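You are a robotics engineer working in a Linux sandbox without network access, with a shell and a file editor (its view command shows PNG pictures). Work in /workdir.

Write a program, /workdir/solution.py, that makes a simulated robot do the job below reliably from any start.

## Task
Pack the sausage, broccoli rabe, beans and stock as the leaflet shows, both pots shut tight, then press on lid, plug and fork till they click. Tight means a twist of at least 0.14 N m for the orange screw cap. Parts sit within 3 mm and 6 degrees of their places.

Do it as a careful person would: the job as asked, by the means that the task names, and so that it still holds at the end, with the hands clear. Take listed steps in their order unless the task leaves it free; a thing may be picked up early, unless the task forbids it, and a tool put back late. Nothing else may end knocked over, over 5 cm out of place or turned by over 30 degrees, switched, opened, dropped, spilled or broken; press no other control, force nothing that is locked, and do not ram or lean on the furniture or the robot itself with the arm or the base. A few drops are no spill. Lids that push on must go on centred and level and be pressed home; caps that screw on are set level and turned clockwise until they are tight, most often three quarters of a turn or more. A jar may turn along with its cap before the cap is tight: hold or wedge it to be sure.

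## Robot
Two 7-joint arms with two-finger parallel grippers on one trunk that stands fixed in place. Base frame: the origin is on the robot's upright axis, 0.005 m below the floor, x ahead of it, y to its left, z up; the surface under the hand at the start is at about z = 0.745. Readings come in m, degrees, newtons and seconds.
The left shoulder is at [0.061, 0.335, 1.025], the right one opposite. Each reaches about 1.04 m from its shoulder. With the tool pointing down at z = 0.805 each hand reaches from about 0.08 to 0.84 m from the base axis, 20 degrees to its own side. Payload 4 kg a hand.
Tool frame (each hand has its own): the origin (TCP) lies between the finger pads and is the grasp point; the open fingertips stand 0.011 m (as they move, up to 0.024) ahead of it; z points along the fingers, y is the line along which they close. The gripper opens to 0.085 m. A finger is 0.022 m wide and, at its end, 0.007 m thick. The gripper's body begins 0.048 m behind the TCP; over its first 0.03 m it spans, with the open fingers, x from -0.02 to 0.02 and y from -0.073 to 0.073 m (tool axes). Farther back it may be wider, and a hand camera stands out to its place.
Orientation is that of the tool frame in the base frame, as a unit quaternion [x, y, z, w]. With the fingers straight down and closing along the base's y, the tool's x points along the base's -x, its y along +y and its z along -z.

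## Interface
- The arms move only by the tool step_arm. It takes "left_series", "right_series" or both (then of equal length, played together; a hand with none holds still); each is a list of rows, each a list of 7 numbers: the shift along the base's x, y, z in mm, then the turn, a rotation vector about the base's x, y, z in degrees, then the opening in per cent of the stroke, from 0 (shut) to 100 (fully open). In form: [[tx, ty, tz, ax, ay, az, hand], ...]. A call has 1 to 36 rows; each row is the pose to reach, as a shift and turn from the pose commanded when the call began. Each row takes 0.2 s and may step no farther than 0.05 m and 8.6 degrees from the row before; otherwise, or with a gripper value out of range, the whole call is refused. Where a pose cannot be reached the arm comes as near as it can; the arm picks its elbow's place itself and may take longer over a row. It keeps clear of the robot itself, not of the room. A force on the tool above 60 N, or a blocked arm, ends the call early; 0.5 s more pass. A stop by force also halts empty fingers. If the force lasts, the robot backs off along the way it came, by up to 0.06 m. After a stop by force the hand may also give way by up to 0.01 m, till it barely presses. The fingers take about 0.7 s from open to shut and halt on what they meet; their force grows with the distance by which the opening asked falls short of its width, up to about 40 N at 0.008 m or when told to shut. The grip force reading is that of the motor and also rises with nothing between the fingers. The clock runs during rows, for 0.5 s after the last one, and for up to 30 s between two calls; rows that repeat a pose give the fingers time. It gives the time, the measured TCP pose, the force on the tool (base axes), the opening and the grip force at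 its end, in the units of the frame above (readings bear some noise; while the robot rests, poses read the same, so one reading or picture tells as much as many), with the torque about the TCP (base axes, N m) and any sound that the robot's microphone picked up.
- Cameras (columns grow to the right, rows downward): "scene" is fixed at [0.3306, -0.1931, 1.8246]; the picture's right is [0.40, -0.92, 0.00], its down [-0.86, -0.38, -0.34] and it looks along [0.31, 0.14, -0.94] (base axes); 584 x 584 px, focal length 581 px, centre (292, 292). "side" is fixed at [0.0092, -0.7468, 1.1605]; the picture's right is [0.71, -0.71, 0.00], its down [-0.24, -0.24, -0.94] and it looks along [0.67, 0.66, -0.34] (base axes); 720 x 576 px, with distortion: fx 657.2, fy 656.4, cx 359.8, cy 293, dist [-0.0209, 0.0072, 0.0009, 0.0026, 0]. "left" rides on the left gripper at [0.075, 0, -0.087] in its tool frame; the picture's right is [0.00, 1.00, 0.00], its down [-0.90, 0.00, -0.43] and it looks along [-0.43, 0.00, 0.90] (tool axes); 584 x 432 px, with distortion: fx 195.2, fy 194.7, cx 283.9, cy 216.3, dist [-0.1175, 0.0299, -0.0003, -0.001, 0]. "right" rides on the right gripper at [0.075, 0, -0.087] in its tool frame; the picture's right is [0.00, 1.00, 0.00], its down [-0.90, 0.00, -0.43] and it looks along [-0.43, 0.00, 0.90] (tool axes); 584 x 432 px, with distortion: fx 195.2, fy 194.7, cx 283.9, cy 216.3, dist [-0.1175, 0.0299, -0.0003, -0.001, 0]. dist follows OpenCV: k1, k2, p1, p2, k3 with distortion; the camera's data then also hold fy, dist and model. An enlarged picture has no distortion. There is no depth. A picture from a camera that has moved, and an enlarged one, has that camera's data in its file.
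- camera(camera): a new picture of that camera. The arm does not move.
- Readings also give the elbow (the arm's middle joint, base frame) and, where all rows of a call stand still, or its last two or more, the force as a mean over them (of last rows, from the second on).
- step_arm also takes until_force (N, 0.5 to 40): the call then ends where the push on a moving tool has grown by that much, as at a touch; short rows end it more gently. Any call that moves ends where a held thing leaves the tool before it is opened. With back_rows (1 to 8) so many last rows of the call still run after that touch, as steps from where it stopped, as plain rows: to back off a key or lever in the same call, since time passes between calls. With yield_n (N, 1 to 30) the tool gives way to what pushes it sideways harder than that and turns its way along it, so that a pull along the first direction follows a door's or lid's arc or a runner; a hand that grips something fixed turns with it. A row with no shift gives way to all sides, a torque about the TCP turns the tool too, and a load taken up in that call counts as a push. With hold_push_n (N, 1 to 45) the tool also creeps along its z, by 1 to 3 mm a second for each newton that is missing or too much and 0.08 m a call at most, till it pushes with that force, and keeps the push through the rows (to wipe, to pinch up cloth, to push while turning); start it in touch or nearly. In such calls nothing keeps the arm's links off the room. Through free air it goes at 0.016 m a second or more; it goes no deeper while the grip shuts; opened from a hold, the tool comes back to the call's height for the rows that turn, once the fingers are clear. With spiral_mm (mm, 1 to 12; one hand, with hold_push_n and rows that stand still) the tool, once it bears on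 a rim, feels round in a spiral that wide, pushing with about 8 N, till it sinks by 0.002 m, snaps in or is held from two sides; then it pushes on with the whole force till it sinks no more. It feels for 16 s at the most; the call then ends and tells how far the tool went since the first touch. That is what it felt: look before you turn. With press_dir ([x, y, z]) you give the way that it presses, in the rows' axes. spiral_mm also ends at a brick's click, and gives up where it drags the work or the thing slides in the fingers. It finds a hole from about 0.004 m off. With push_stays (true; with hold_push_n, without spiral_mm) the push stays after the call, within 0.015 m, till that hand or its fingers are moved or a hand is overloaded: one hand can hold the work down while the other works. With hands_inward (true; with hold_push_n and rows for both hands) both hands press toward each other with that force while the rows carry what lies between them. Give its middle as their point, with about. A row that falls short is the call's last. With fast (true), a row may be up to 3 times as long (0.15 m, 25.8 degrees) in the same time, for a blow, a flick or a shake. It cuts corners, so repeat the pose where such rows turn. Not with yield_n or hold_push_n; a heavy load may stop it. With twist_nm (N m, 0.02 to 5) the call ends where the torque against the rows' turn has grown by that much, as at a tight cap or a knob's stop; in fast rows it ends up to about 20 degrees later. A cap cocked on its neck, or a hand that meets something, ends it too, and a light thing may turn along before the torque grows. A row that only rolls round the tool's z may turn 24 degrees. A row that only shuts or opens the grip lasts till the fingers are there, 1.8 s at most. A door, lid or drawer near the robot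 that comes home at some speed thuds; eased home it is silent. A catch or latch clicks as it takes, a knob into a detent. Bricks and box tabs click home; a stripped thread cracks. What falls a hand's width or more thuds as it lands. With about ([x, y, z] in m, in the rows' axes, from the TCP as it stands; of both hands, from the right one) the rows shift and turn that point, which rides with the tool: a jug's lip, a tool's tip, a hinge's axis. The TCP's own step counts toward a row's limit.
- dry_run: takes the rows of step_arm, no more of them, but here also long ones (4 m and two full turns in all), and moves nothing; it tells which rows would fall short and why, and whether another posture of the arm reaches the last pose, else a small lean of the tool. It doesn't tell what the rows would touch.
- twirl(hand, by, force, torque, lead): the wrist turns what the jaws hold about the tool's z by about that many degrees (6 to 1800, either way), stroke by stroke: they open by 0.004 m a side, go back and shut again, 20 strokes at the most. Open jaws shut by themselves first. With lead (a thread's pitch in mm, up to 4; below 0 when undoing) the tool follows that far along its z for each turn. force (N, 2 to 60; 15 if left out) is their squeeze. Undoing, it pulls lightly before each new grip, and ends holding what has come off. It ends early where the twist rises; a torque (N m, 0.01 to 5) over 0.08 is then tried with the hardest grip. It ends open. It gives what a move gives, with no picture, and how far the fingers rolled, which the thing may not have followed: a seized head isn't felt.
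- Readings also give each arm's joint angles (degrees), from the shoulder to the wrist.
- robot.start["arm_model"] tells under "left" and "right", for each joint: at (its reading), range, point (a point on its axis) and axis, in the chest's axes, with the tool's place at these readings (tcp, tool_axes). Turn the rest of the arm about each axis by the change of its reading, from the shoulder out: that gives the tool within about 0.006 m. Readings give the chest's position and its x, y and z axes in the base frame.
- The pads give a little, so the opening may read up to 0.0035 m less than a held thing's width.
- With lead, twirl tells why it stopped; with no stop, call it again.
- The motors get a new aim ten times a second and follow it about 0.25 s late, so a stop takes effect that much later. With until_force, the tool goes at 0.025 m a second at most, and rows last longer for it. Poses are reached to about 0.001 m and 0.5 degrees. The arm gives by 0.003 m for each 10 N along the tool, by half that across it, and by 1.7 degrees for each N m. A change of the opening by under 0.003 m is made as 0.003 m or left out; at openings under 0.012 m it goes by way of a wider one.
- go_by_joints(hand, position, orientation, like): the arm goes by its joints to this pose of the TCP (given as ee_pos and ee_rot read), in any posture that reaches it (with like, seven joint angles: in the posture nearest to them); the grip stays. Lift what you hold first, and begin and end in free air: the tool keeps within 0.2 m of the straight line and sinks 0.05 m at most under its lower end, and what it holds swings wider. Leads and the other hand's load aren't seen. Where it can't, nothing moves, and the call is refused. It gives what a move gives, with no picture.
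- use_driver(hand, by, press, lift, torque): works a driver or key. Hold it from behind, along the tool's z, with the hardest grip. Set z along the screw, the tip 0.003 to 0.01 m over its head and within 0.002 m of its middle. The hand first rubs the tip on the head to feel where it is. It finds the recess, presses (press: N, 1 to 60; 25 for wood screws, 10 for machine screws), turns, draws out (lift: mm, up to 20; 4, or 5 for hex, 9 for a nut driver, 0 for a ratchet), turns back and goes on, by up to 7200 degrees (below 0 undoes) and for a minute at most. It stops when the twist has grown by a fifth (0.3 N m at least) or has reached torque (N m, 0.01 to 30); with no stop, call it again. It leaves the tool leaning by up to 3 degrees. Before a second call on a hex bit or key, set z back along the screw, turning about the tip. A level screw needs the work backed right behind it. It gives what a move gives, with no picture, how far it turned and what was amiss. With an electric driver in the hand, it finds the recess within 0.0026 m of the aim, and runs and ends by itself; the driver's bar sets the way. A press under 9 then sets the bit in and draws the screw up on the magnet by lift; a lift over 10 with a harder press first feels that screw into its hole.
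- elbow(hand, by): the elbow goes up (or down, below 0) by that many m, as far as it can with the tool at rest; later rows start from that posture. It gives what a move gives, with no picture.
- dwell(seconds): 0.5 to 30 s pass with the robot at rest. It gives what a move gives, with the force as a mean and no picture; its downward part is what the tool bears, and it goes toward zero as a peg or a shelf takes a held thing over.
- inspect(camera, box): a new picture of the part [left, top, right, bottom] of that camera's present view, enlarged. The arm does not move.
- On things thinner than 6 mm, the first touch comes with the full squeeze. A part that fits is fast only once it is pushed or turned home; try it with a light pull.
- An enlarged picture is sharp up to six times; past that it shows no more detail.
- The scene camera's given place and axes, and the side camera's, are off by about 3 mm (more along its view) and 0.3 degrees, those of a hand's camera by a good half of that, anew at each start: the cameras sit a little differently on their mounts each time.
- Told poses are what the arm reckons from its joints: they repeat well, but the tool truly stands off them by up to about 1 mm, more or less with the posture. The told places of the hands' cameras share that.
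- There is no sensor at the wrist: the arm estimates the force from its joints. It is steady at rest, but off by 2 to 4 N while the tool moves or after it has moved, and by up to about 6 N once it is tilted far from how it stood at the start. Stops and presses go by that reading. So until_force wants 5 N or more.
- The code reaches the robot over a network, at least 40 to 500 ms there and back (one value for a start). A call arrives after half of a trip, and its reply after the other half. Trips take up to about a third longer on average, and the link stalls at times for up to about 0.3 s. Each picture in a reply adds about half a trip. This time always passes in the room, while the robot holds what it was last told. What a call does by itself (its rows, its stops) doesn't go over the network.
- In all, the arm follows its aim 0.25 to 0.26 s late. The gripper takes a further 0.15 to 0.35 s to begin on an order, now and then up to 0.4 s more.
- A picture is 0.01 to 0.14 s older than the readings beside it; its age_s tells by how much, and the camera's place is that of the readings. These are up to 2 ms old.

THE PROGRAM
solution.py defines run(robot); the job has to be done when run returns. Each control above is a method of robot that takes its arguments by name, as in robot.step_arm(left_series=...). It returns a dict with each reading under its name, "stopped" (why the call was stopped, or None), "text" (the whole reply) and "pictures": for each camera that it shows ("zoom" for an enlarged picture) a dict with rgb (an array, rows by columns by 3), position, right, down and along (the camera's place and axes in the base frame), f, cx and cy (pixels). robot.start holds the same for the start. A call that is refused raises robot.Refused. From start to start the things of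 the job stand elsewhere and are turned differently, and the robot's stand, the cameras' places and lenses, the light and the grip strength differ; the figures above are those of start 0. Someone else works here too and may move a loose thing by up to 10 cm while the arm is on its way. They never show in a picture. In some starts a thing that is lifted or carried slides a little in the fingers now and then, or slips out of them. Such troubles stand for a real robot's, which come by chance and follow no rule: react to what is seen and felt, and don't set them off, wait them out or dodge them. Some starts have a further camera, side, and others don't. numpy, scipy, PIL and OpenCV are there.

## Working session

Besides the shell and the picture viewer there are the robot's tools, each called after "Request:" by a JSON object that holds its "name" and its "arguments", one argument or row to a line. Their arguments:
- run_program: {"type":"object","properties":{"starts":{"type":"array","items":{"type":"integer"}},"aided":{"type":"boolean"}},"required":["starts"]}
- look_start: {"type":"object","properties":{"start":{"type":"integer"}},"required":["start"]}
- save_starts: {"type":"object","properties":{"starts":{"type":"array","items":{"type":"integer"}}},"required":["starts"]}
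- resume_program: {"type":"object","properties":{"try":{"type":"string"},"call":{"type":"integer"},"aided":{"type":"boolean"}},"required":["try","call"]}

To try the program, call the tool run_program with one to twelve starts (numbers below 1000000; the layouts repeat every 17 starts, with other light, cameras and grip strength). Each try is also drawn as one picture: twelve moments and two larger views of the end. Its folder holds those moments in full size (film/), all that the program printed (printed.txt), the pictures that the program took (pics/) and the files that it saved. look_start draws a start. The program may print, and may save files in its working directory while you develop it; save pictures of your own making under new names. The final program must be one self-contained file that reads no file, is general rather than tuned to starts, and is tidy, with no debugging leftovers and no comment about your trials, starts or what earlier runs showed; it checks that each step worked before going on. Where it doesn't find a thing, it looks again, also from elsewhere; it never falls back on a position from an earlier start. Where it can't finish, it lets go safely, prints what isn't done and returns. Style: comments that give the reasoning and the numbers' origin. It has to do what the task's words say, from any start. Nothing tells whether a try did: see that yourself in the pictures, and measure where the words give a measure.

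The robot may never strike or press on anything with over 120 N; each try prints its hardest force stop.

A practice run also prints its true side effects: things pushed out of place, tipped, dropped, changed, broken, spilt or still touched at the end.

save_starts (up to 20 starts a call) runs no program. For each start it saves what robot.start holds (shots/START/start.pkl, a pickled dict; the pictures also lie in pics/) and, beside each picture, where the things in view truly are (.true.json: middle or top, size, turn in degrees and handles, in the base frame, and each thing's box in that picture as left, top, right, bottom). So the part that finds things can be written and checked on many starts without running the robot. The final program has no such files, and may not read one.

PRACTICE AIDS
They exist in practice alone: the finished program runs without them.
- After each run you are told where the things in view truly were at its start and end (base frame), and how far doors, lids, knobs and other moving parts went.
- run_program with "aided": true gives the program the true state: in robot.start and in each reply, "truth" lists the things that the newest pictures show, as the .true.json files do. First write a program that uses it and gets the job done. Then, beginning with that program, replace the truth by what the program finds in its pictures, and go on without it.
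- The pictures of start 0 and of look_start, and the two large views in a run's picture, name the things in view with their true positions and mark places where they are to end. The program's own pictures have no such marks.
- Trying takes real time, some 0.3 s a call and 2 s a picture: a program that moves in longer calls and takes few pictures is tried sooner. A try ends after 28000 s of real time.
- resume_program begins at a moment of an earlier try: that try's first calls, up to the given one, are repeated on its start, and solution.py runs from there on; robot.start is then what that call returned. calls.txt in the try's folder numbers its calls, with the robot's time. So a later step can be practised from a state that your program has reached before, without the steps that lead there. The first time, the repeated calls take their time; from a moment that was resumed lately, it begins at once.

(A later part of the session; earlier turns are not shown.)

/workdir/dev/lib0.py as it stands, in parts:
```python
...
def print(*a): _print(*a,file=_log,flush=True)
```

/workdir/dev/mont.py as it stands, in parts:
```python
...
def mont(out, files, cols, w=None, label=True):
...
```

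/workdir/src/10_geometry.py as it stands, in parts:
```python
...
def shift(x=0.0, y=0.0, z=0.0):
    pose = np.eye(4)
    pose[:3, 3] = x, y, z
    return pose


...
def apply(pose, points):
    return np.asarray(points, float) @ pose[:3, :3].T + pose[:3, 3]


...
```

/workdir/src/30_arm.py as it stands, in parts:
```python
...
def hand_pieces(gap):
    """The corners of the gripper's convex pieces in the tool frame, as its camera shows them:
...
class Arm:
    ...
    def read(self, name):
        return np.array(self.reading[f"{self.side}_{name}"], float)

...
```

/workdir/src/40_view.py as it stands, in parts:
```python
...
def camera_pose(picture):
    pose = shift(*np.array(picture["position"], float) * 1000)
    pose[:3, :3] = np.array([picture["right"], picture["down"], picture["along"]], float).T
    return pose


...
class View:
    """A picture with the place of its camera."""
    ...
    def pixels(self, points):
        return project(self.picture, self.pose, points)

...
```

Request:
{"name": "run_program", "arguments": {
  "starts": [103],
  "aided": true
}}

```text
start 103: the program ran to its end; ended at 170 s after 82 calls; force stops 0; side effects: none; picture: runs/017_start103/film.png
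truly, at the start (base frame, m): supper box middle [0.746, 0.083, 0.766], turned -91.0 degrees; divider middle [0.537, 0.129, 0.766], turned -2.0 degrees; divider middle [0.577, 0.127, 0.766], turned -2.0 degrees; browned sausage middle [0.654, -0.269, 0.763], turned -96.0 degrees; broccoli rabe bundle middle [0.596, -0.172, 0.756], turned 77.0 degrees; browned sausage middle [0.564, -0.273, 0.751], turned -178.0 degrees; broccoli rabe bundle middle [0.72, -0.081, 0.757], turned -173.0 degrees; browned sausage middle [0.851, -0.291, 0.751], turned -107.0 degrees; broccoli rabe bundle middle [0.716, -0.158, 0.764], turned 133.0 degrees; white bean pot middle [0.502, -0.001, 0.756], turned -179.0 degrees; chicken stock pot middle [0.562, -0.085, 0.76], turned -176.0 degrees; green pot lid middle [0.557, -0.204, 0.746], turned 174.0 degrees; orange screw cap middle [0.5, -0.13, 0.746], turned -91.0 degrees; box lid middle [0.695, 0.334, 0.755], turned -2.0 degrees; vent plug middle [0.47, 0.277, 0.746], turned -117.0 degrees; travel fork middle [0.501, 0.394, 0.745], turned -87.0 degrees
truly, at the end (base frame, m): supper box middle [0.746, 0.083, 0.766], turned -91.0 degrees; divider middle [0.537, 0.129, 0.766], turned -2.0 degrees; divider middle [0.577, 0.127, 0.766], turned -2.0 degrees; browned sausage middle [0.654, -0.269, 0.763], turned -96.0 degrees; broccoli rabe bundle middle [0.596, -0.172, 0.756], turned 77.0 degrees; browned sausage middle [0.564, -0.273, 0.751], turned -178.0 degrees; broccoli rabe bundle middle [0.72, -0.081, 0.757], turned -173.0 degrees; browned sausage middle [0.851, -0.291, 0.751], turned -107.0 degrees; broccoli rabe bundle middle [0.716, -0.158, 0.764], turned 133.0 degrees; white bean pot middle [0.502, -0.001, 0.756], turned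 -179.0 degrees; chicken stock pot middle [0.562, -0.085, 0.76], turned -176.0 degrees; green pot lid middle [0.557, -0.204, 0.746], turned 174.0 degrees; orange screw cap middle [0.475, -0.051, 0.746], turned -104.0 degrees; box lid middle [0.695, 0.334, 0.755], turned -2.0 degrees; vent plug middle [0.47, 0.277, 0.746], turned -117.0 degrees; travel fork middle [0.501, 0.394, 0.745], turned -87.0 degrees
```

```bash
cd /workdir && cat runs/017_start103/log.txt | cut -c1-200
```

```text
    0 [-13.4, 445.8, 990.5, 0.0, 0.0, -166.6] [-17.1, 28.5, -46.7, 89.1, 21.5, 71.7, 147.1]
   10 park [0.3, 0.0, 0.1, 0.0, -0.3, -0.3] [-47.7, 11.4, 14.4, 102.7, -3.3, 66.1, 3.4]
   10 [26.5, 421.8, 1088.5, 0.0, -0.0, 153.5] [-0.3, 18.9, -38.3, 80.0, 11.6, 85.0, 142.5]
   20    #5 elbow ['right hand out of reach, approached as far as the arm can: row 1']
   20 park [0.0, 0.0, 0.0, 0.0, 0.0, 0.0] [-40.5, 11.6, 23.3, 103.1, -5.3, 66.2, 5.6]
   20 16
   28 supper box [0.0, -0.6, -0.8, 0.0, 0.1, -0.1] [17.6, 60.0, -8.1, 34.9, 7.4, 75.6, -2.4]
   44 divider [-0.2, 0.1, 0.6, 0.1, -0.2, 0.0] [18.0, 35.4, -7.9, 83.7, 5.3, 61.2, -4.2]
   51 box lid [-0.3, 0.0, 0.3, 0.2, 0.0, -0.1] [0.4, 51.3, 1.9, 51.6, -1.4, 77.2, -10.5]
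   62    #27 elbow ['left hand out of reach, approached as far as the arm can: row 1']
   62 vent plug [0.0, 0.0, 0.0, 0.0, 0.0, 0.0] [-1.7, 23.9, -12.2, 104.6, 6.2, 52.1, 84.1]
   74    #33 elbow ['left hand out of reach, approached as far as the arm can: row 1']
   74 travel fork [0.0, 0.0, 0.0, 0.0, 0.0, 0.0] [-1.9, 26.8, 9.5, 98.9, -5.3, 54.7, -32.8]
   99 supper box [0.1, -0.2, 0.8, -0.1, -0.1, 0.0] [30.5, 64.9, -2.3, 25.9, 2.5, 69.3, -0.6]
  106    #45 step_arm ['right hand out of reach, approached as far as the arm can: row 16 (row 16: joint 4 at its end (1 is at the shoulder); short by 0.005 m and 0.0 degrees)']
  117 browned sausage [0.4, -0.5, 0.0, 0.0, 0.0, -0.0] [8.2, 45.4, 5.4, 63.7, -4.1, 71.0, 2.7]
  124 broccoli rabe bundle [0.5, -0.7, 0.0, -0.2, -0.3, -0.1] [8.1, 41.3, -15.4, 73.6, 11.3, 66.3, 63.4]
  130 broccoli rabe bundle [0.5, -0.4, 0.2, 0.0, -0.1, -0.4] [15.5, 55.4, -14.8, 45.5, 13.5, 70.2, 63.3]
  138 white bean pot [0.1, -0.5, -0.2, 0.1, 0.1, -0.3] [30.8, 39.8, -10.2, 75.6, 7.0, 65.1, 11.4]
  145 chicken stock pot [-0.0, -0.9, 0.3, 0.0, -0.3, -0.1] [17.7, 41.2, -15.3, 73.8, 11.0, 66.2, 38.7]
  152 green pot lid [0.5, -0.8, -0.7, -0.1, 0.2, -0.1] [15.1, 34.7, 1.8, 84.6, -1.1, 60.9, -7.9]
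  159 orange screw cap [0.4, -0.3, 0.2, -0.1, -0.2, -0.1] [34.3, 31.3, 15.4, 91.6, -9.2, 58.2, -58.6]
  170    #82 elbow ['right hand out of reach, approached as far as the arm can: row 1']
  170 cpu 0.82
```

Request:
{"name": "run_program", "arguments": {
  "starts": [101,106,112,111,116,115,107],
  "aided": true
}}

```text
start 101: the program ran to its end; ended at 160 s after 81 calls; force stops 0; side effects: none; picture: runs/018_start101/film.png
truly, at the start (base frame, m): supper box middle [0.653, 0.156, 0.761], turned -61.0 degrees; divider middle [0.464, 0.127, 0.761], turned 11.0 degrees; divider middle [0.503, 0.135, 0.761], turned 11.0 degrees; browned sausage middle [0.729, -0.241, 0.746], turned -164.0 degrees; broccoli rabe bundle middle [0.569, -0.151, 0.747], turned 154.0 degrees; browned sausage middle [0.689, -0.049, 0.758], turned 119.0 degrees; broccoli rabe bundle middle [0.676, -0.188, 0.759], turned -96.0 degrees; browned sausage middle [0.774, -0.018, 0.758], turned 162.0 degrees; broccoli rabe bundle middle [0.858, -0.086, 0.747], turned -149.0 degrees; white bean pot middle [0.523, -0.027, 0.751], turned -15.0 degrees; chicken stock pot middle [0.424, 0.058, 0.755], turned 87.0 degrees; green pot lid middle [0.482, -0.167, 0.741], turned 3.0 degrees; orange screw cap middle [0.579, -0.251, 0.741], turned 108.0 degrees; box lid middle [0.569, 0.446, 0.75], turned 17.0 degrees; vent plug middle [0.402, 0.204, 0.743], turned -102.0 degrees; travel fork middle [0.347, 0.5, 0.74], turned -71.0 degrees
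truly, at the end (base frame, m): supper box middle [0.653, 0.156, 0.761], turned -61.0 degrees; divider middle [0.464, 0.127, 0.761], turned 11.0 degrees; divider middle [0.503, 0.135, 0.761], turned 11.0 degrees; browned sausage middle [0.729, -0.241, 0.746], turned -164.0 degrees; broccoli rabe bundle middle [0.569, -0.151, 0.747], turned 154.0 degrees; browned sausage middle [0.689, -0.049, 0.758], turned 119.0 degrees; broccoli rabe bundle middle [0.676, -0.188, 0.759], turned -96.0 degrees; browned sausage middle [0.774, -0.018, 0.758], turned 162.0 degrees; broccoli rabe bundle middle [0.858, -0.086, 0.747], turned -149.0 degrees; white bean pot middle [0.523, -0.027, 0.751], turned -15.0 degrees; chicken stock pot middle [0.424, 0.058, 0.755], turned 87.0 degrees; green pot lid middle [0.482, -0.167, 0.741], turned 3.0 degrees; orange screw cap middle [0.579, -0.251, 0.741], turned 108.0 degrees; box lid middle [0.569, 0.446, 0.75], turned 17.0 degrees; vent plug middle [0.402, 0.204, 0.743], turned -102.0 degrees; travel fork middle [0.347, 0.5, 0.74], turned -71.0 degrees

start 106: the program ran to its end; ended at 157 s after 77 calls; force stops 0; side effects: none; picture: runs/018_start106/film.png
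truly, at the start (base frame, m): supper box middle [0.741, 0.306, 0.758], turned 104.0 degrees; divider middle [0.503, 0.309, 0.758], turned 9.0 degrees; divider middle [0.543, 0.315, 0.758], turned 9.0 degrees; browned sausage middle [0.667, 0.076, 0.754], turned 162.0 degrees; broccoli rabe bundle middle [0.943, -0.013, 0.744], turned 117.0 degrees; browned sausage middle [0.54, 0.003, 0.742], turned 79.0 degrees; broccoli rabe bundle middle [0.877, -0.041, 0.756], turned 26.0 degrees; browned sausage middle [0.775, 0.163, 0.742], turned -161.0 degrees; broccoli rabe bundle middle [0.629, -0.017, 0.744], turned -84.0 degrees; white bean pot middle [0.62, 0.174, 0.748], turned 39.0 degrees; chicken stock pot middle [0.574, -0.132, 0.752], turned -92.0 degrees; green pot lid middle [0.65, -0.106, 0.737], turned 108.0 degrees; orange screw cap middle [0.539, 0.176, 0.737], turned 45.0 degrees; box lid middle [0.621, 0.592, 0.747], turned 105.0 degrees; vent plug middle [0.396, 0.573, 0.74], turned 136.0 degrees; travel fork middle [0.443, 0.505, 0.736], turned 15.0 degrees
truly, at the end (base frame, m): supper box middle [0.741, 0.306, 0.758], turned 104.0 degrees; divider middle [0.503, 0.309, 0.758], turned 9.0 degrees; divider middle [0.543, 0.315, 0.758], turned 9.0 degrees; browned sausage middle [0.667, 0.076, 0.754], turned 162.0 degrees; broccoli rabe bundle middle [0.943, -0.013, 0.744], turned 117.0 degrees; browned sausage middle [0.54, 0.003, 0.742], turned 79.0 degrees; broccoli rabe bundle middle [0.877, -0.041, 0.756], turned 26.0 degrees; browned sausage middle [0.775, 0.163, 0.742], turned -161.0 degrees; broccoli rabe bundle middle [0.629, -0.017, 0.744], turned -84.0 degrees; white bean pot middle [0.62, 0.174, 0.748], turned 39.0 degrees; chicken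 stock pot middle [0.574, -0.132, 0.752], turned -92.0 degrees; green pot lid middle [0.65, -0.106, 0.737], turned 108.0 degrees; orange screw cap middle [0.539, 0.176, 0.737], turned 45.0 degrees; box lid middle [0.621, 0.592, 0.747], turned 105.0 degrees; vent plug middle [0.396, 0.573, 0.74], turned 136.0 degrees; travel fork middle [0.443, 0.505, 0.736], turned 15.0 degrees

start 112: the program ran to its end; ended at 180 s after 84 calls; force stops 0; side effects: none; picture: runs/018_start112/film.png
truly, at the start (base frame, m): supper box middle [0.772, 0.005, 0.768], turned 86.0 degrees; divider middle [0.568, 0.111, 0.768], turned -23.0 degrees; divider middle [0.604, 0.096, 0.768], turned -23.0 degrees; browned sausage middle [0.477, -0.151, 0.753], turned -122.0 degrees; broccoli rabe bundle middle [0.618, -0.28, 0.766], turned 156.0 degrees; browned sausage middle [0.695, -0.229, 0.765], turned -105.0 degrees; broccoli rabe bundle middle [0.727, -0.331, 0.766], turned 43.0 degrees; browned sausage middle [0.788, -0.247, 0.765], turned 71.0 degrees; broccoli rabe bundle middle [0.746, -0.403, 0.759], turned 69.0 degrees; white bean pot middle [0.577, -0.063, 0.758], turned -153.0 degrees; chicken stock pot middle [0.458, -0.258, 0.762], turned 64.0 degrees; green pot lid middle [0.5, -0.018, 0.748], turned 68.0 degrees; orange screw cap middle [0.549, -0.233, 0.748], turned -102.0 degrees; box lid middle [0.87, 0.272, 0.757], turned -14.0 degrees; vent plug middle [0.495, 0.07, 0.75], turned -127.0 degrees; travel fork middle [0.663, 0.333, 0.747], turned 147.0 degrees
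truly, at the end (base frame, m): supper box middle [0.772, 0.005, 0.768], turned 86.0 degrees; divider middle [0.568, 0.111, 0.768], turned -23.0 degrees; divider middle [0.604, 0.096, 0.768], turned -23.0 degrees; browned sausage middle [0.477, -0.151, 0.753], turned -122.0 degrees; broccoli rabe bundle middle [0.618, -0.28, 0.766], turned 156.0 degrees; browned sausage middle [0.695, -0.229, 0.765], turned -105.0 degrees; broccoli rabe bundle middle [0.727, -0.331, 0.766], turned 43.0 degrees; browned sausage middle [0.788, -0.247, 0.765], turned 71.0 degrees; broccoli rabe bundle middle [0.746, -0.403, 0.759], turned 69.0 degrees; white bean pot middle [0.577, -0.063, 0.758], turned -153.0 degrees; chicken stock pot middle [0.458, -0.258, 0.762], turned 64.0 degrees; green pot lid middle [0.5, -0.018, 0.748], turned 68.0 degrees; orange screw cap middle [0.549, -0.233, 0.748], turned -102.0 degrees; box lid middle [0.87, 0.272, 0.757], turned -14.0 degrees; vent plug middle [0.495, 0.07, 0.75], turned -127.0 degrees; travel fork middle [0.663, 0.333, 0.747], turned 147.0 degrees

start 111: the program ran to its end; ended at 186 s after 82 calls; force stops 0; side effects: none; picture: runs/018_start111/film.png
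truly, at the start (base frame, m): supper box middle [0.579, 0.136, 0.767], turned -85.0 degrees; divider middle [0.36, 0.184, 0.767], turned 1.0 degrees; divider middle [0.4, 0.184, 0.767], turned 1.0 degrees; browned sausage middle [0.499, -0.127, 0.763], turned -117.0 degrees; broccoli rabe bundle middle [0.371, -0.101, 0.753], turned 158.0 degrees; browned sausage middle [0.599, -0.264, 0.758], turned -91.0 degrees; broccoli rabe bundle middle [0.412, -0.258, 0.753], turned 111.0 degrees; browned sausage middle [0.746, -0.191, 0.751], turned 59.0 degrees; broccoli rabe bundle middle [0.677, -0.054, 0.765], turned -66.0 degrees; white bean pot middle [0.421, 0.041, 0.757], turned 4.0 degrees; chicken stock pot middle [0.323, 0.022, 0.761], turned -16.0 degrees; green pot lid middle [0.396, -0.144, 0.746], turned 146.0 degrees; orange screw cap middle [0.354, -0.048, 0.746], turned 139.0 degrees; box lid middle [0.542, 0.4, 0.756], turned 8.0 degrees; vent plug middle [0.313, 0.152, 0.748], turned 24.0 degrees; travel fork middle [0.338, 0.416, 0.745], turned -76.0 degrees
truly, at the end (base frame, m): supper box middle [0.579, 0.136, 0.767], turned -85.0 degrees; divider middle [0.36, 0.184, 0.767], turned 1.0 degrees; divider middle [0.4, 0.184, 0.767], turned 1.0 degrees; browned sausage middle [0.499, -0.127, 0.763], turned -117.0 degrees; broccoli rabe bundle middle [0.371, -0.101, 0.753], turned 158.0 degrees; browned sausage middle [0.599, -0.264, 0.758], turned -91.0 degrees; broccoli rabe bundle middle [0.412, -0.258, 0.753], turned 111.0 degrees; browned sausage middle [0.746, -0.191, 0.751], turned 59.0 degrees; broccoli rabe bundle middle [0.677, -0.054, 0.765], turned -66.0 degrees; white bean pot middle [0.421, 0.041, 0.757], turned 4.0 degrees; chicken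 stock pot middle [0.323, 0.022, 0.761], turned -16.0 degrees; green pot lid middle [0.396, -0.144, 0.746], turned 146.0 degrees; orange screw cap middle [0.354, -0.048, 0.746], turned 139.0 degrees; box lid middle [0.542, 0.4, 0.756], turned 8.0 degrees; vent plug middle [0.313, 0.152, 0.748], turned 24.0 degrees; travel fork middle [0.338, 0.416, 0.745], turned -76.0 degrees

start 116: the program ran to its end; ended at 169 s after 80 calls; force stops 0; side effects: none; picture: runs/018_start116/film.png
truly, at the start (base frame, m): supper box middle [0.741, -0.133, 0.769], turned -115.0 degrees; divider middle [0.563, -0.035, 0.769], turned -13.0 degrees; divider middle [0.602, -0.044, 0.769], turned -13.0 degrees; browned sausage middle [0.784, -0.409, 0.761], turned -14.0 degrees; broccoli rabe bundle middle [0.517, -0.426, 0.755], turned -146.0 degrees; browned sausage middle [0.515, -0.332, 0.753], turned 124.0 degrees; broccoli rabe bundle middle [0.413, -0.46, 0.755], turned 112.0 degrees; browned sausage middle [0.669, -0.49, 0.765], turned 18.0 degrees; broccoli rabe bundle middle [0.792, -0.539, 0.755], turned -44.0 degrees; white bean pot middle [0.544, -0.208, 0.759], turned -17.0 degrees; chicken stock pot middle [0.489, -0.137, 0.763], turned 166.0 degrees; green pot lid middle [0.496, -0.379, 0.748], turned -103.0 degrees; orange screw cap middle [0.413, -0.414, 0.748], turned -57.0 degrees; box lid middle [0.783, 0.149, 0.758], turned -10.0 degrees; vent plug middle [0.516, -0.014, 0.751], turned -17.0 degrees; travel fork middle [0.626, 0.277, 0.747], turned -118.0 degrees
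truly, at the end (base frame, m): supper box middle [0.741, -0.133, 0.769], turned -115.0 degrees; divider middle [0.563, -0.035, 0.769], turned -13.0 degrees; divider middle [0.602, -0.044, 0.769], turned -13.0 degrees; browned sausage middle [0.784, -0.409, 0.761], turned -14.0 degrees; broccoli rabe bundle middle [0.517, -0.426, 0.755], turned -146.0 degrees; browned sausage middle [0.515, -0.332, 0.753], turned 124.0 degrees; broccoli rabe bundle middle [0.413, -0.46, 0.755], turned 112.0 degrees; browned sausage middle [0.669, -0.49, 0.765], turned 18.0 degrees; broccoli rabe bundle middle [0.792, -0.539, 0.755], turned -44.0 degrees; white bean pot middle [0.47, -0.245, 0.759], turned -18.0 degrees; chicken stock pot middle [0.489, -0.137, 0.763], turned 166.0 degrees; green pot lid middle [0.496, -0.379, 0.748], turned -103.0 degrees; orange screw cap middle [0.413, -0.414, 0.748], turned -57.0 degrees; box lid middle [0.783, 0.149, 0.758], turned -10.0 degrees; vent plug middle [0.516, -0.014, 0.751], turned -17.0 degrees; travel fork middle [0.626, 0.277, 0.747], turned -118.0 degrees

start 115: the program ran to its end; ended at 205 s after 86 calls; force stops 0; side effects: none; picture: runs/018_start115/film.png
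truly, at the start (base frame, m): supper box middle [0.725, 0.134, 0.776], turned -79.0 degrees; divider middle [0.538, 0.122, 0.776], turned 13.0 degrees; divider middle [0.577, 0.131, 0.776], turned 13.0 degrees; browned sausage middle [0.643, -0.294, 0.767], turned 29.0 degrees; broccoli rabe bundle middle [0.547, -0.314, 0.762], turned -139.0 degrees; browned sausage middle [0.807, -0.281, 0.767], turned 113.0 degrees; broccoli rabe bundle middle [0.81, -0.192, 0.774], turned 102.0 degrees; browned sausage middle [0.622, -0.093, 0.771], turned -142.0 degrees; broccoli rabe bundle middle [0.898, -0.124, 0.762], turned -57.0 degrees; white bean pot middle [0.502, -0.012, 0.766], turned 51.0 degrees; chicken stock pot middle [0.525, -0.101, 0.77], turned 72.0 degrees; green pot lid middle [0.553, -0.196, 0.756], turned -161.0 degrees; orange screw cap middle [0.584, -0.005, 0.756], turned 14.0 degrees; box lid middle [0.637, 0.356, 0.765], turned 11.0 degrees; vent plug middle [0.454, 0.418, 0.758], turned 30.0 degrees; travel fork middle [0.553, 0.499, 0.755], turned -157.0 degrees
truly, at the end (base frame, m): supper box middle [0.725, 0.134, 0.776], turned -79.0 degrees; divider middle [0.538, 0.122, 0.776], turned 13.0 degrees; divider middle [0.577, 0.131, 0.776], turned 13.0 degrees; browned sausage middle [0.643, -0.294, 0.767], turned 29.0 degrees; broccoli rabe bundle middle [0.547, -0.314, 0.762], turned -139.0 degrees; browned sausage middle [0.807, -0.281, 0.767], turned 113.0 degrees; broccoli rabe bundle middle [0.81, -0.192, 0.774], turned 102.0 degrees; browned sausage middle [0.622, -0.093, 0.771], turned -142.0 degrees; broccoli rabe bundle middle [0.898, -0.124, 0.762], turned -57.0 degrees; white bean pot middle [0.502, -0.012, 0.766], turned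 51.0 degrees; chicken stock pot middle [0.525, -0.101, 0.77], turned 72.0 degrees; green pot lid middle [0.553, -0.196, 0.756], turned -161.0 degrees; orange screw cap middle [0.584, -0.005, 0.756], turned 14.0 degrees; box lid middle [0.637, 0.356, 0.765], turned 11.0 degrees; vent plug middle [0.454, 0.418, 0.758], turned 30.0 degrees; travel fork middle [0.553, 0.499, 0.755], turned -157.0 degrees

start 107: the program ran to its end; ended at 180 s after 85 calls; force stops 0; side effects: none; picture: runs/018_start107/film.png
truly, at the start (base frame, m): supper box middle [0.711, 0.108, 0.775], turned -82.0 degrees; divider middle [0.536, 0.086, 0.775], turned -6.0 degrees; divider middle [0.576, 0.081, 0.775], turned -6.0 degrees; browned sausage middle [0.744, -0.259, 0.771], turned 141.0 degrees; broccoli rabe bundle middle [0.493, -0.12, 0.761], turned 143.0 degrees; browned sausage middle [0.913, -0.228, 0.766], turned 154.0 degrees; broccoli rabe bundle middle [0.566, -0.333, 0.761], turned -104.0 degrees; browned sausage middle [0.759, -0.121, 0.771], turned 111.0 degrees; broccoli rabe bundle middle [0.612, -0.173, 0.761], turned 100.0 degrees; white bean pot middle [0.455, 0.134, 0.765], turned -96.0 degrees; chicken stock pot middle [0.545, -0.256, 0.769], turned -2.0 degrees; green pot lid middle [0.608, -0.102, 0.754], turned -180.0 degrees; orange screw cap middle [0.645, -0.245, 0.754], turned 106.0 degrees; box lid middle [0.639, 0.397, 0.764], turned 180.0 degrees; vent plug middle [0.409, 0.387, 0.757], turned 59.0 degrees; travel fork middle [0.466, 0.352, 0.753], turned -87.0 degrees
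truly, at the end (base frame, m): supper box middle [0.711, 0.108, 0.775], turned -82.0 degrees; divider middle [0.536, 0.086, 0.775], turned -6.0 degrees; divider middle [0.576, 0.081, 0.775], turned -6.0 degrees; browned sausage middle [0.744, -0.259, 0.771], turned 141.0 degrees; broccoli rabe bundle middle [0.493, -0.12, 0.761], turned 143.0 degrees; browned sausage middle [0.913, -0.228, 0.766], turned 154.0 degrees; broccoli rabe bundle middle [0.566, -0.333, 0.761], turned -104.0 degrees; browned sausage middle [0.759, -0.121, 0.771], turned 111.0 degrees; broccoli rabe bundle middle [0.612, -0.173, 0.761], turned 100.0 degrees; white bean pot middle [0.455, 0.134, 0.765], turned -96.0 degrees; chicken stock pot middle [0.545, -0.256, 0.769], turned -2.0 degrees; green pot lid middle [0.608, -0.102, 0.754], turned -180.0 degrees; orange screw cap middle [0.645, -0.245, 0.754], turned 106.0 degrees; box lid middle [0.697, 0.383, 0.764], turned -179.0 degrees; vent plug middle [0.409, 0.387, 0.757], turned 59.0 degrees; travel fork middle [0.466, 0.352, 0.753], turned -87.0 degrees
```

```bash
cd /workdir; grep -h -e CRASH -e REFUSED -e step_arm runs/018*/log.txt | cut -c1-170; cat > dev/data.py <<'E'
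import pickle,glob,cv2,numpy as np,os
def load(d):
    f=open(d+'/spy.pkl','rb');L=[]
    while True:
        try:L.append(pickle.load(f))
        except EOFError:return L
def pics(d,pat=''):
    for e in load(d):
        for c,p in e['pics'].items():
            fn=f"{d}/pics/{e['n']:03d}_{c}.png"
            if pat in str(e['tag']) and os.path.exists(fn):
                p['rgb']=cv2.imread(fn)[...,::-1].copy();e['pic']=p;e['file']=fn;e['cam']=e['args']['camera'];yield e
E
python3 - <<'E'
import sys;sys.path.insert(0,'/workdir/dev')
from data import *;from mont import mont
mont('/workdir/tmp/a.png',[e['file'] for d in sorted(glob.glob('runs/01[78]*')) for e in pics(d,'scene')],4,420)
E
```

```text
  125    #53 step_arm ['right hand out of reach, approached as far as the arm can: row 15 (row 15: joint 4 at its end (1 is at the shoulder); short by 0.014 m and 0.0 deg
  116    #45 step_arm ['right hand out of reach, approached as far as the arm can: row 17 (row 17: joint 4 at its end (1 is at the shoulder); short by 0.009 m and 0.0 deg
   80    #35 step_arm ['right hand out of reach, approached as far as the arm can: row 14 (row 14: joint 4 at its end (1 is at the shoulder); short by 0.03 m and 0.0 degrTraceback (most recent call last):
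  File "<stdin>", line 3, in <module>
  File "/workdir/dev/mont.py", line 6, in mont
    W=max(i.width for i in ims);H=max(i.height for i in ims)
ValueError: max() iterable argument is empty
```

View /workdir/tmp/a.png

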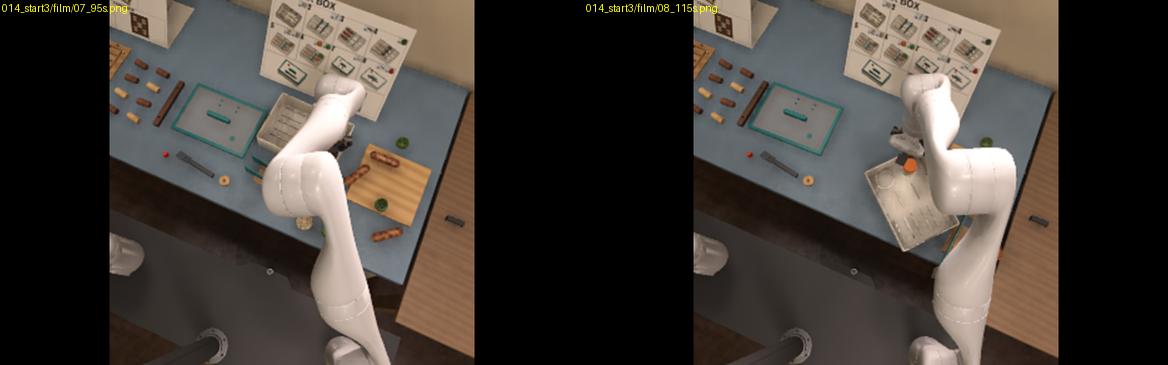

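```bash
cd /workdir && ls runs/018_start101/pics | sed -n 7,16p; ls runs/018_start101; python3 - <<'E'
import sys;sys.path.insert(0,'/workdir/dev')
from data import *
for e in load('runs/018_start101')[:12]:print(e['n'],e['name'],e['tag'],list(e['pics']))
E
```

```text
000_side.json
000_side.png
009_scene.json
009_scene.png
013_zoom.json
013_zoom.png
015_zoom.json
015_zoom.png
018_zoom.json
018_zoom.png
calls.txt
film
film.png
log.txt
pics
printed.txt
solution.py
spy.pkl
1 step_arm  []
2 step_arm  []
3 elbow  []
4 step_arm  []
5 step_arm  []
6 elbow  []
7 camera scene ['scene']
8 step_arm scene []
9 step_arm scene []
10 inspect wide supper box ['zoom']
11 step_arm wide supper box []
12 inspect near supper box ['zoom']
```

```bash
cd /workdir && head -12 runs/018_start101/calls.txt | tr '\n' ';'; cat > dev/data.py <<'E'
import pickle,glob,cv2,numpy as np,os,types
def load(d):
    f=open(d+'/spy.pkl','rb');L=[]
    while True:
        try:L.append(pickle.load(f))
        except EOFError:return L
def pics(d,pat=''):
    files=sorted((f for f in glob.glob(d+'/pics/*.png') if not os.path.basename(f).startswith('000_')),key=lambda f:int(os.path.basename(f).split('_')[0]))
    for fn,e in zip(files,[e for e in load(d) if e['pics']]):
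        if pat in str(e['tag']):
            p=list(e['pics'].values())[0];p['rgb']=cv2.imread(fn)[...,::-1].copy();e['pic']=p;e['file']=fn;e['cam']=e['args']['camera'];yield e
def src(*skip):
    import sys
    m=types.ModuleType('sol');sys.modules['sol']=m
    for f in sorted(glob.glob('/workdir/src/*.py')):
        if not any(s in f for s in skip): exec(compile(open(f).read(),f,'exec'),m.__dict__)
    return m
def tool(S,e,side=None):
    r=e['reading'];side=side or e['cam'];T=S.shift(*np.array(r[side+'_ee_pos'])*1000);T[:3,:3]=S.Rotation.from_quat(r[side+'_ee_rot']).as_matrix();return T,r[side+'_finger_gap']*1000
def view(S,e,cam=None):
    cam=cam or types.SimpleNamespace(offset=np.zeros(3),table_colour=None)
    if e['cam']=='scene': return S.View(cam,e['pic'],S.shift(*cam.offset)@S.camera_pose(e['pic']),[])
    T,g=tool(S,e);return S.View(cam,e['pic'],S.shift(*T[:3,:3]@cam.offset)@S.camera_pose(e['pic']),[S.apply(T,p) for p in S.hand_pieces(g)])
E
python3 - <<'E'
import sys;sys.path.insert(0,'/workdir/dev')
from data import *;from mont import mont
mont('/workdir/tmp/a.png',[e['file'] for d in sorted(glob.glob('runs/01[78]*')) for e in pics(d,'scene')],4,420)
E
```

```text
1 5.4 s step_arm;2 9.3 s step_arm;3 10.2 s elbow;4 15.5 s step_arm;5 19.5 s step_arm;6 20.3 s elbow;7 20.4 s camera;8 25.8 s step_arm;9 26.7 s step_arm;10 26.7 s inspect;11 29.1 s step_arm;12 29.2 s inspect;
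```

View /workdir/tmp/a.png

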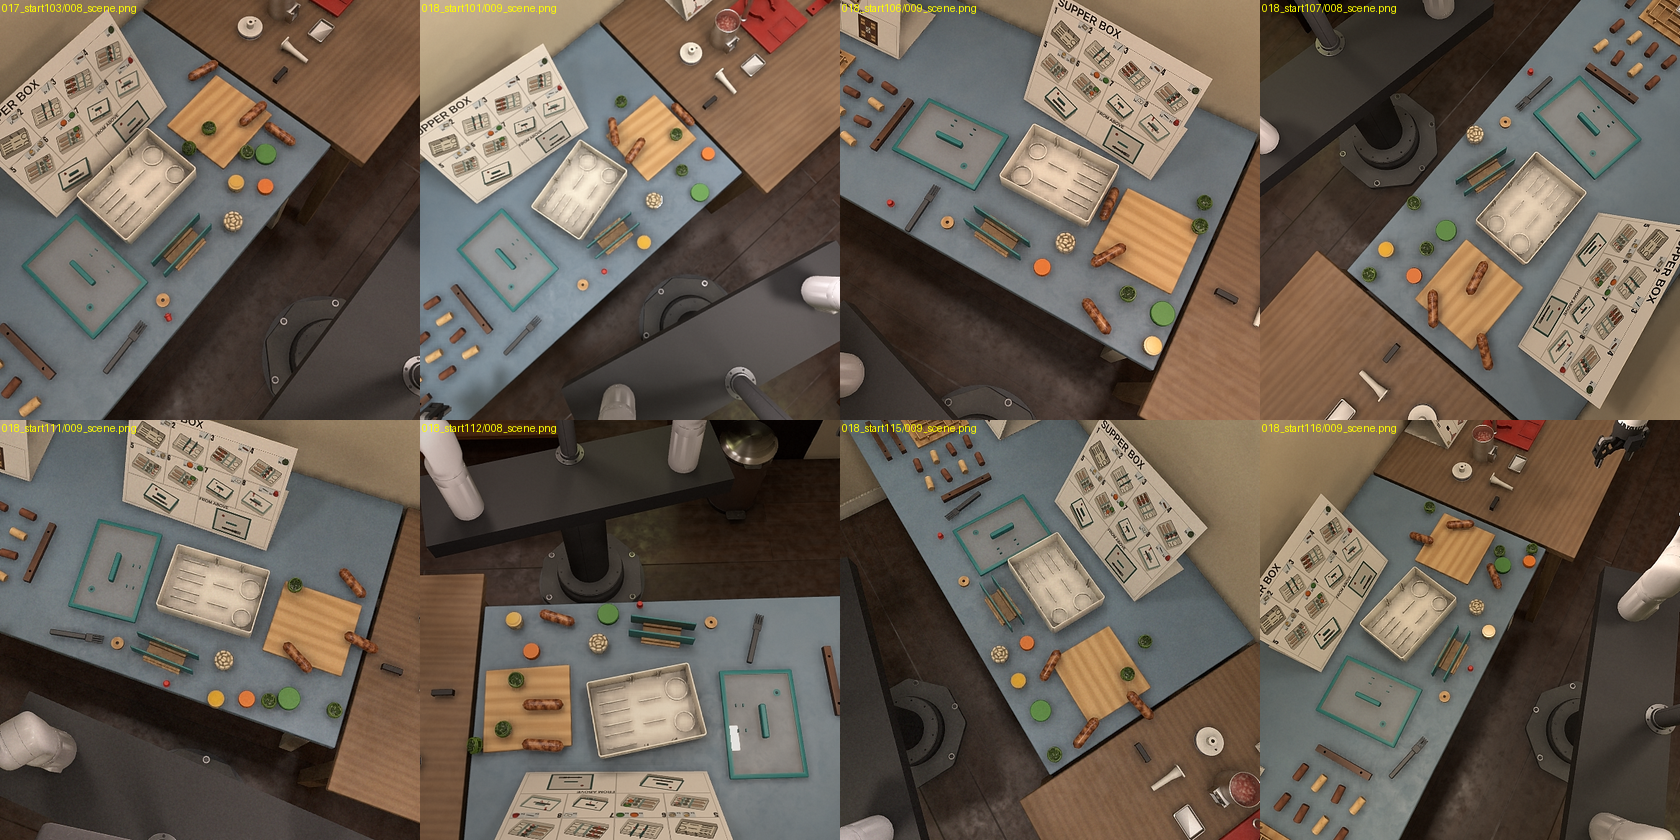

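```bash
cd /workdir && python3 - <<'E'
import sys;sys.path.insert(0,'/workdir/dev')
from data import *;from mont import mont
S=src();ims=[]
for d in('runs/018_start101','runs/018_start111'):
  for e in list(pics(d,'finger'))[:5:4]:
    v=view(S,e);T,g=tool(S,e);im=(255*(e['pic']['rgb']/255)**.6).astype(np.uint8);im=cv2.resize(im,None,fx=1.5,fy=1.5)
    for p in S.hand_pieces(g): cv2.polylines(im,[cv2.convexHull(np.int32((v.pixels(S.apply(T,p))+.5)*1.5))],True,(255,0,0),1)
    ims.append(im);print(g)
mont('tmp/a.png',ims,2)
E
```

```text
85.2
30.4
85.1
30.4
```

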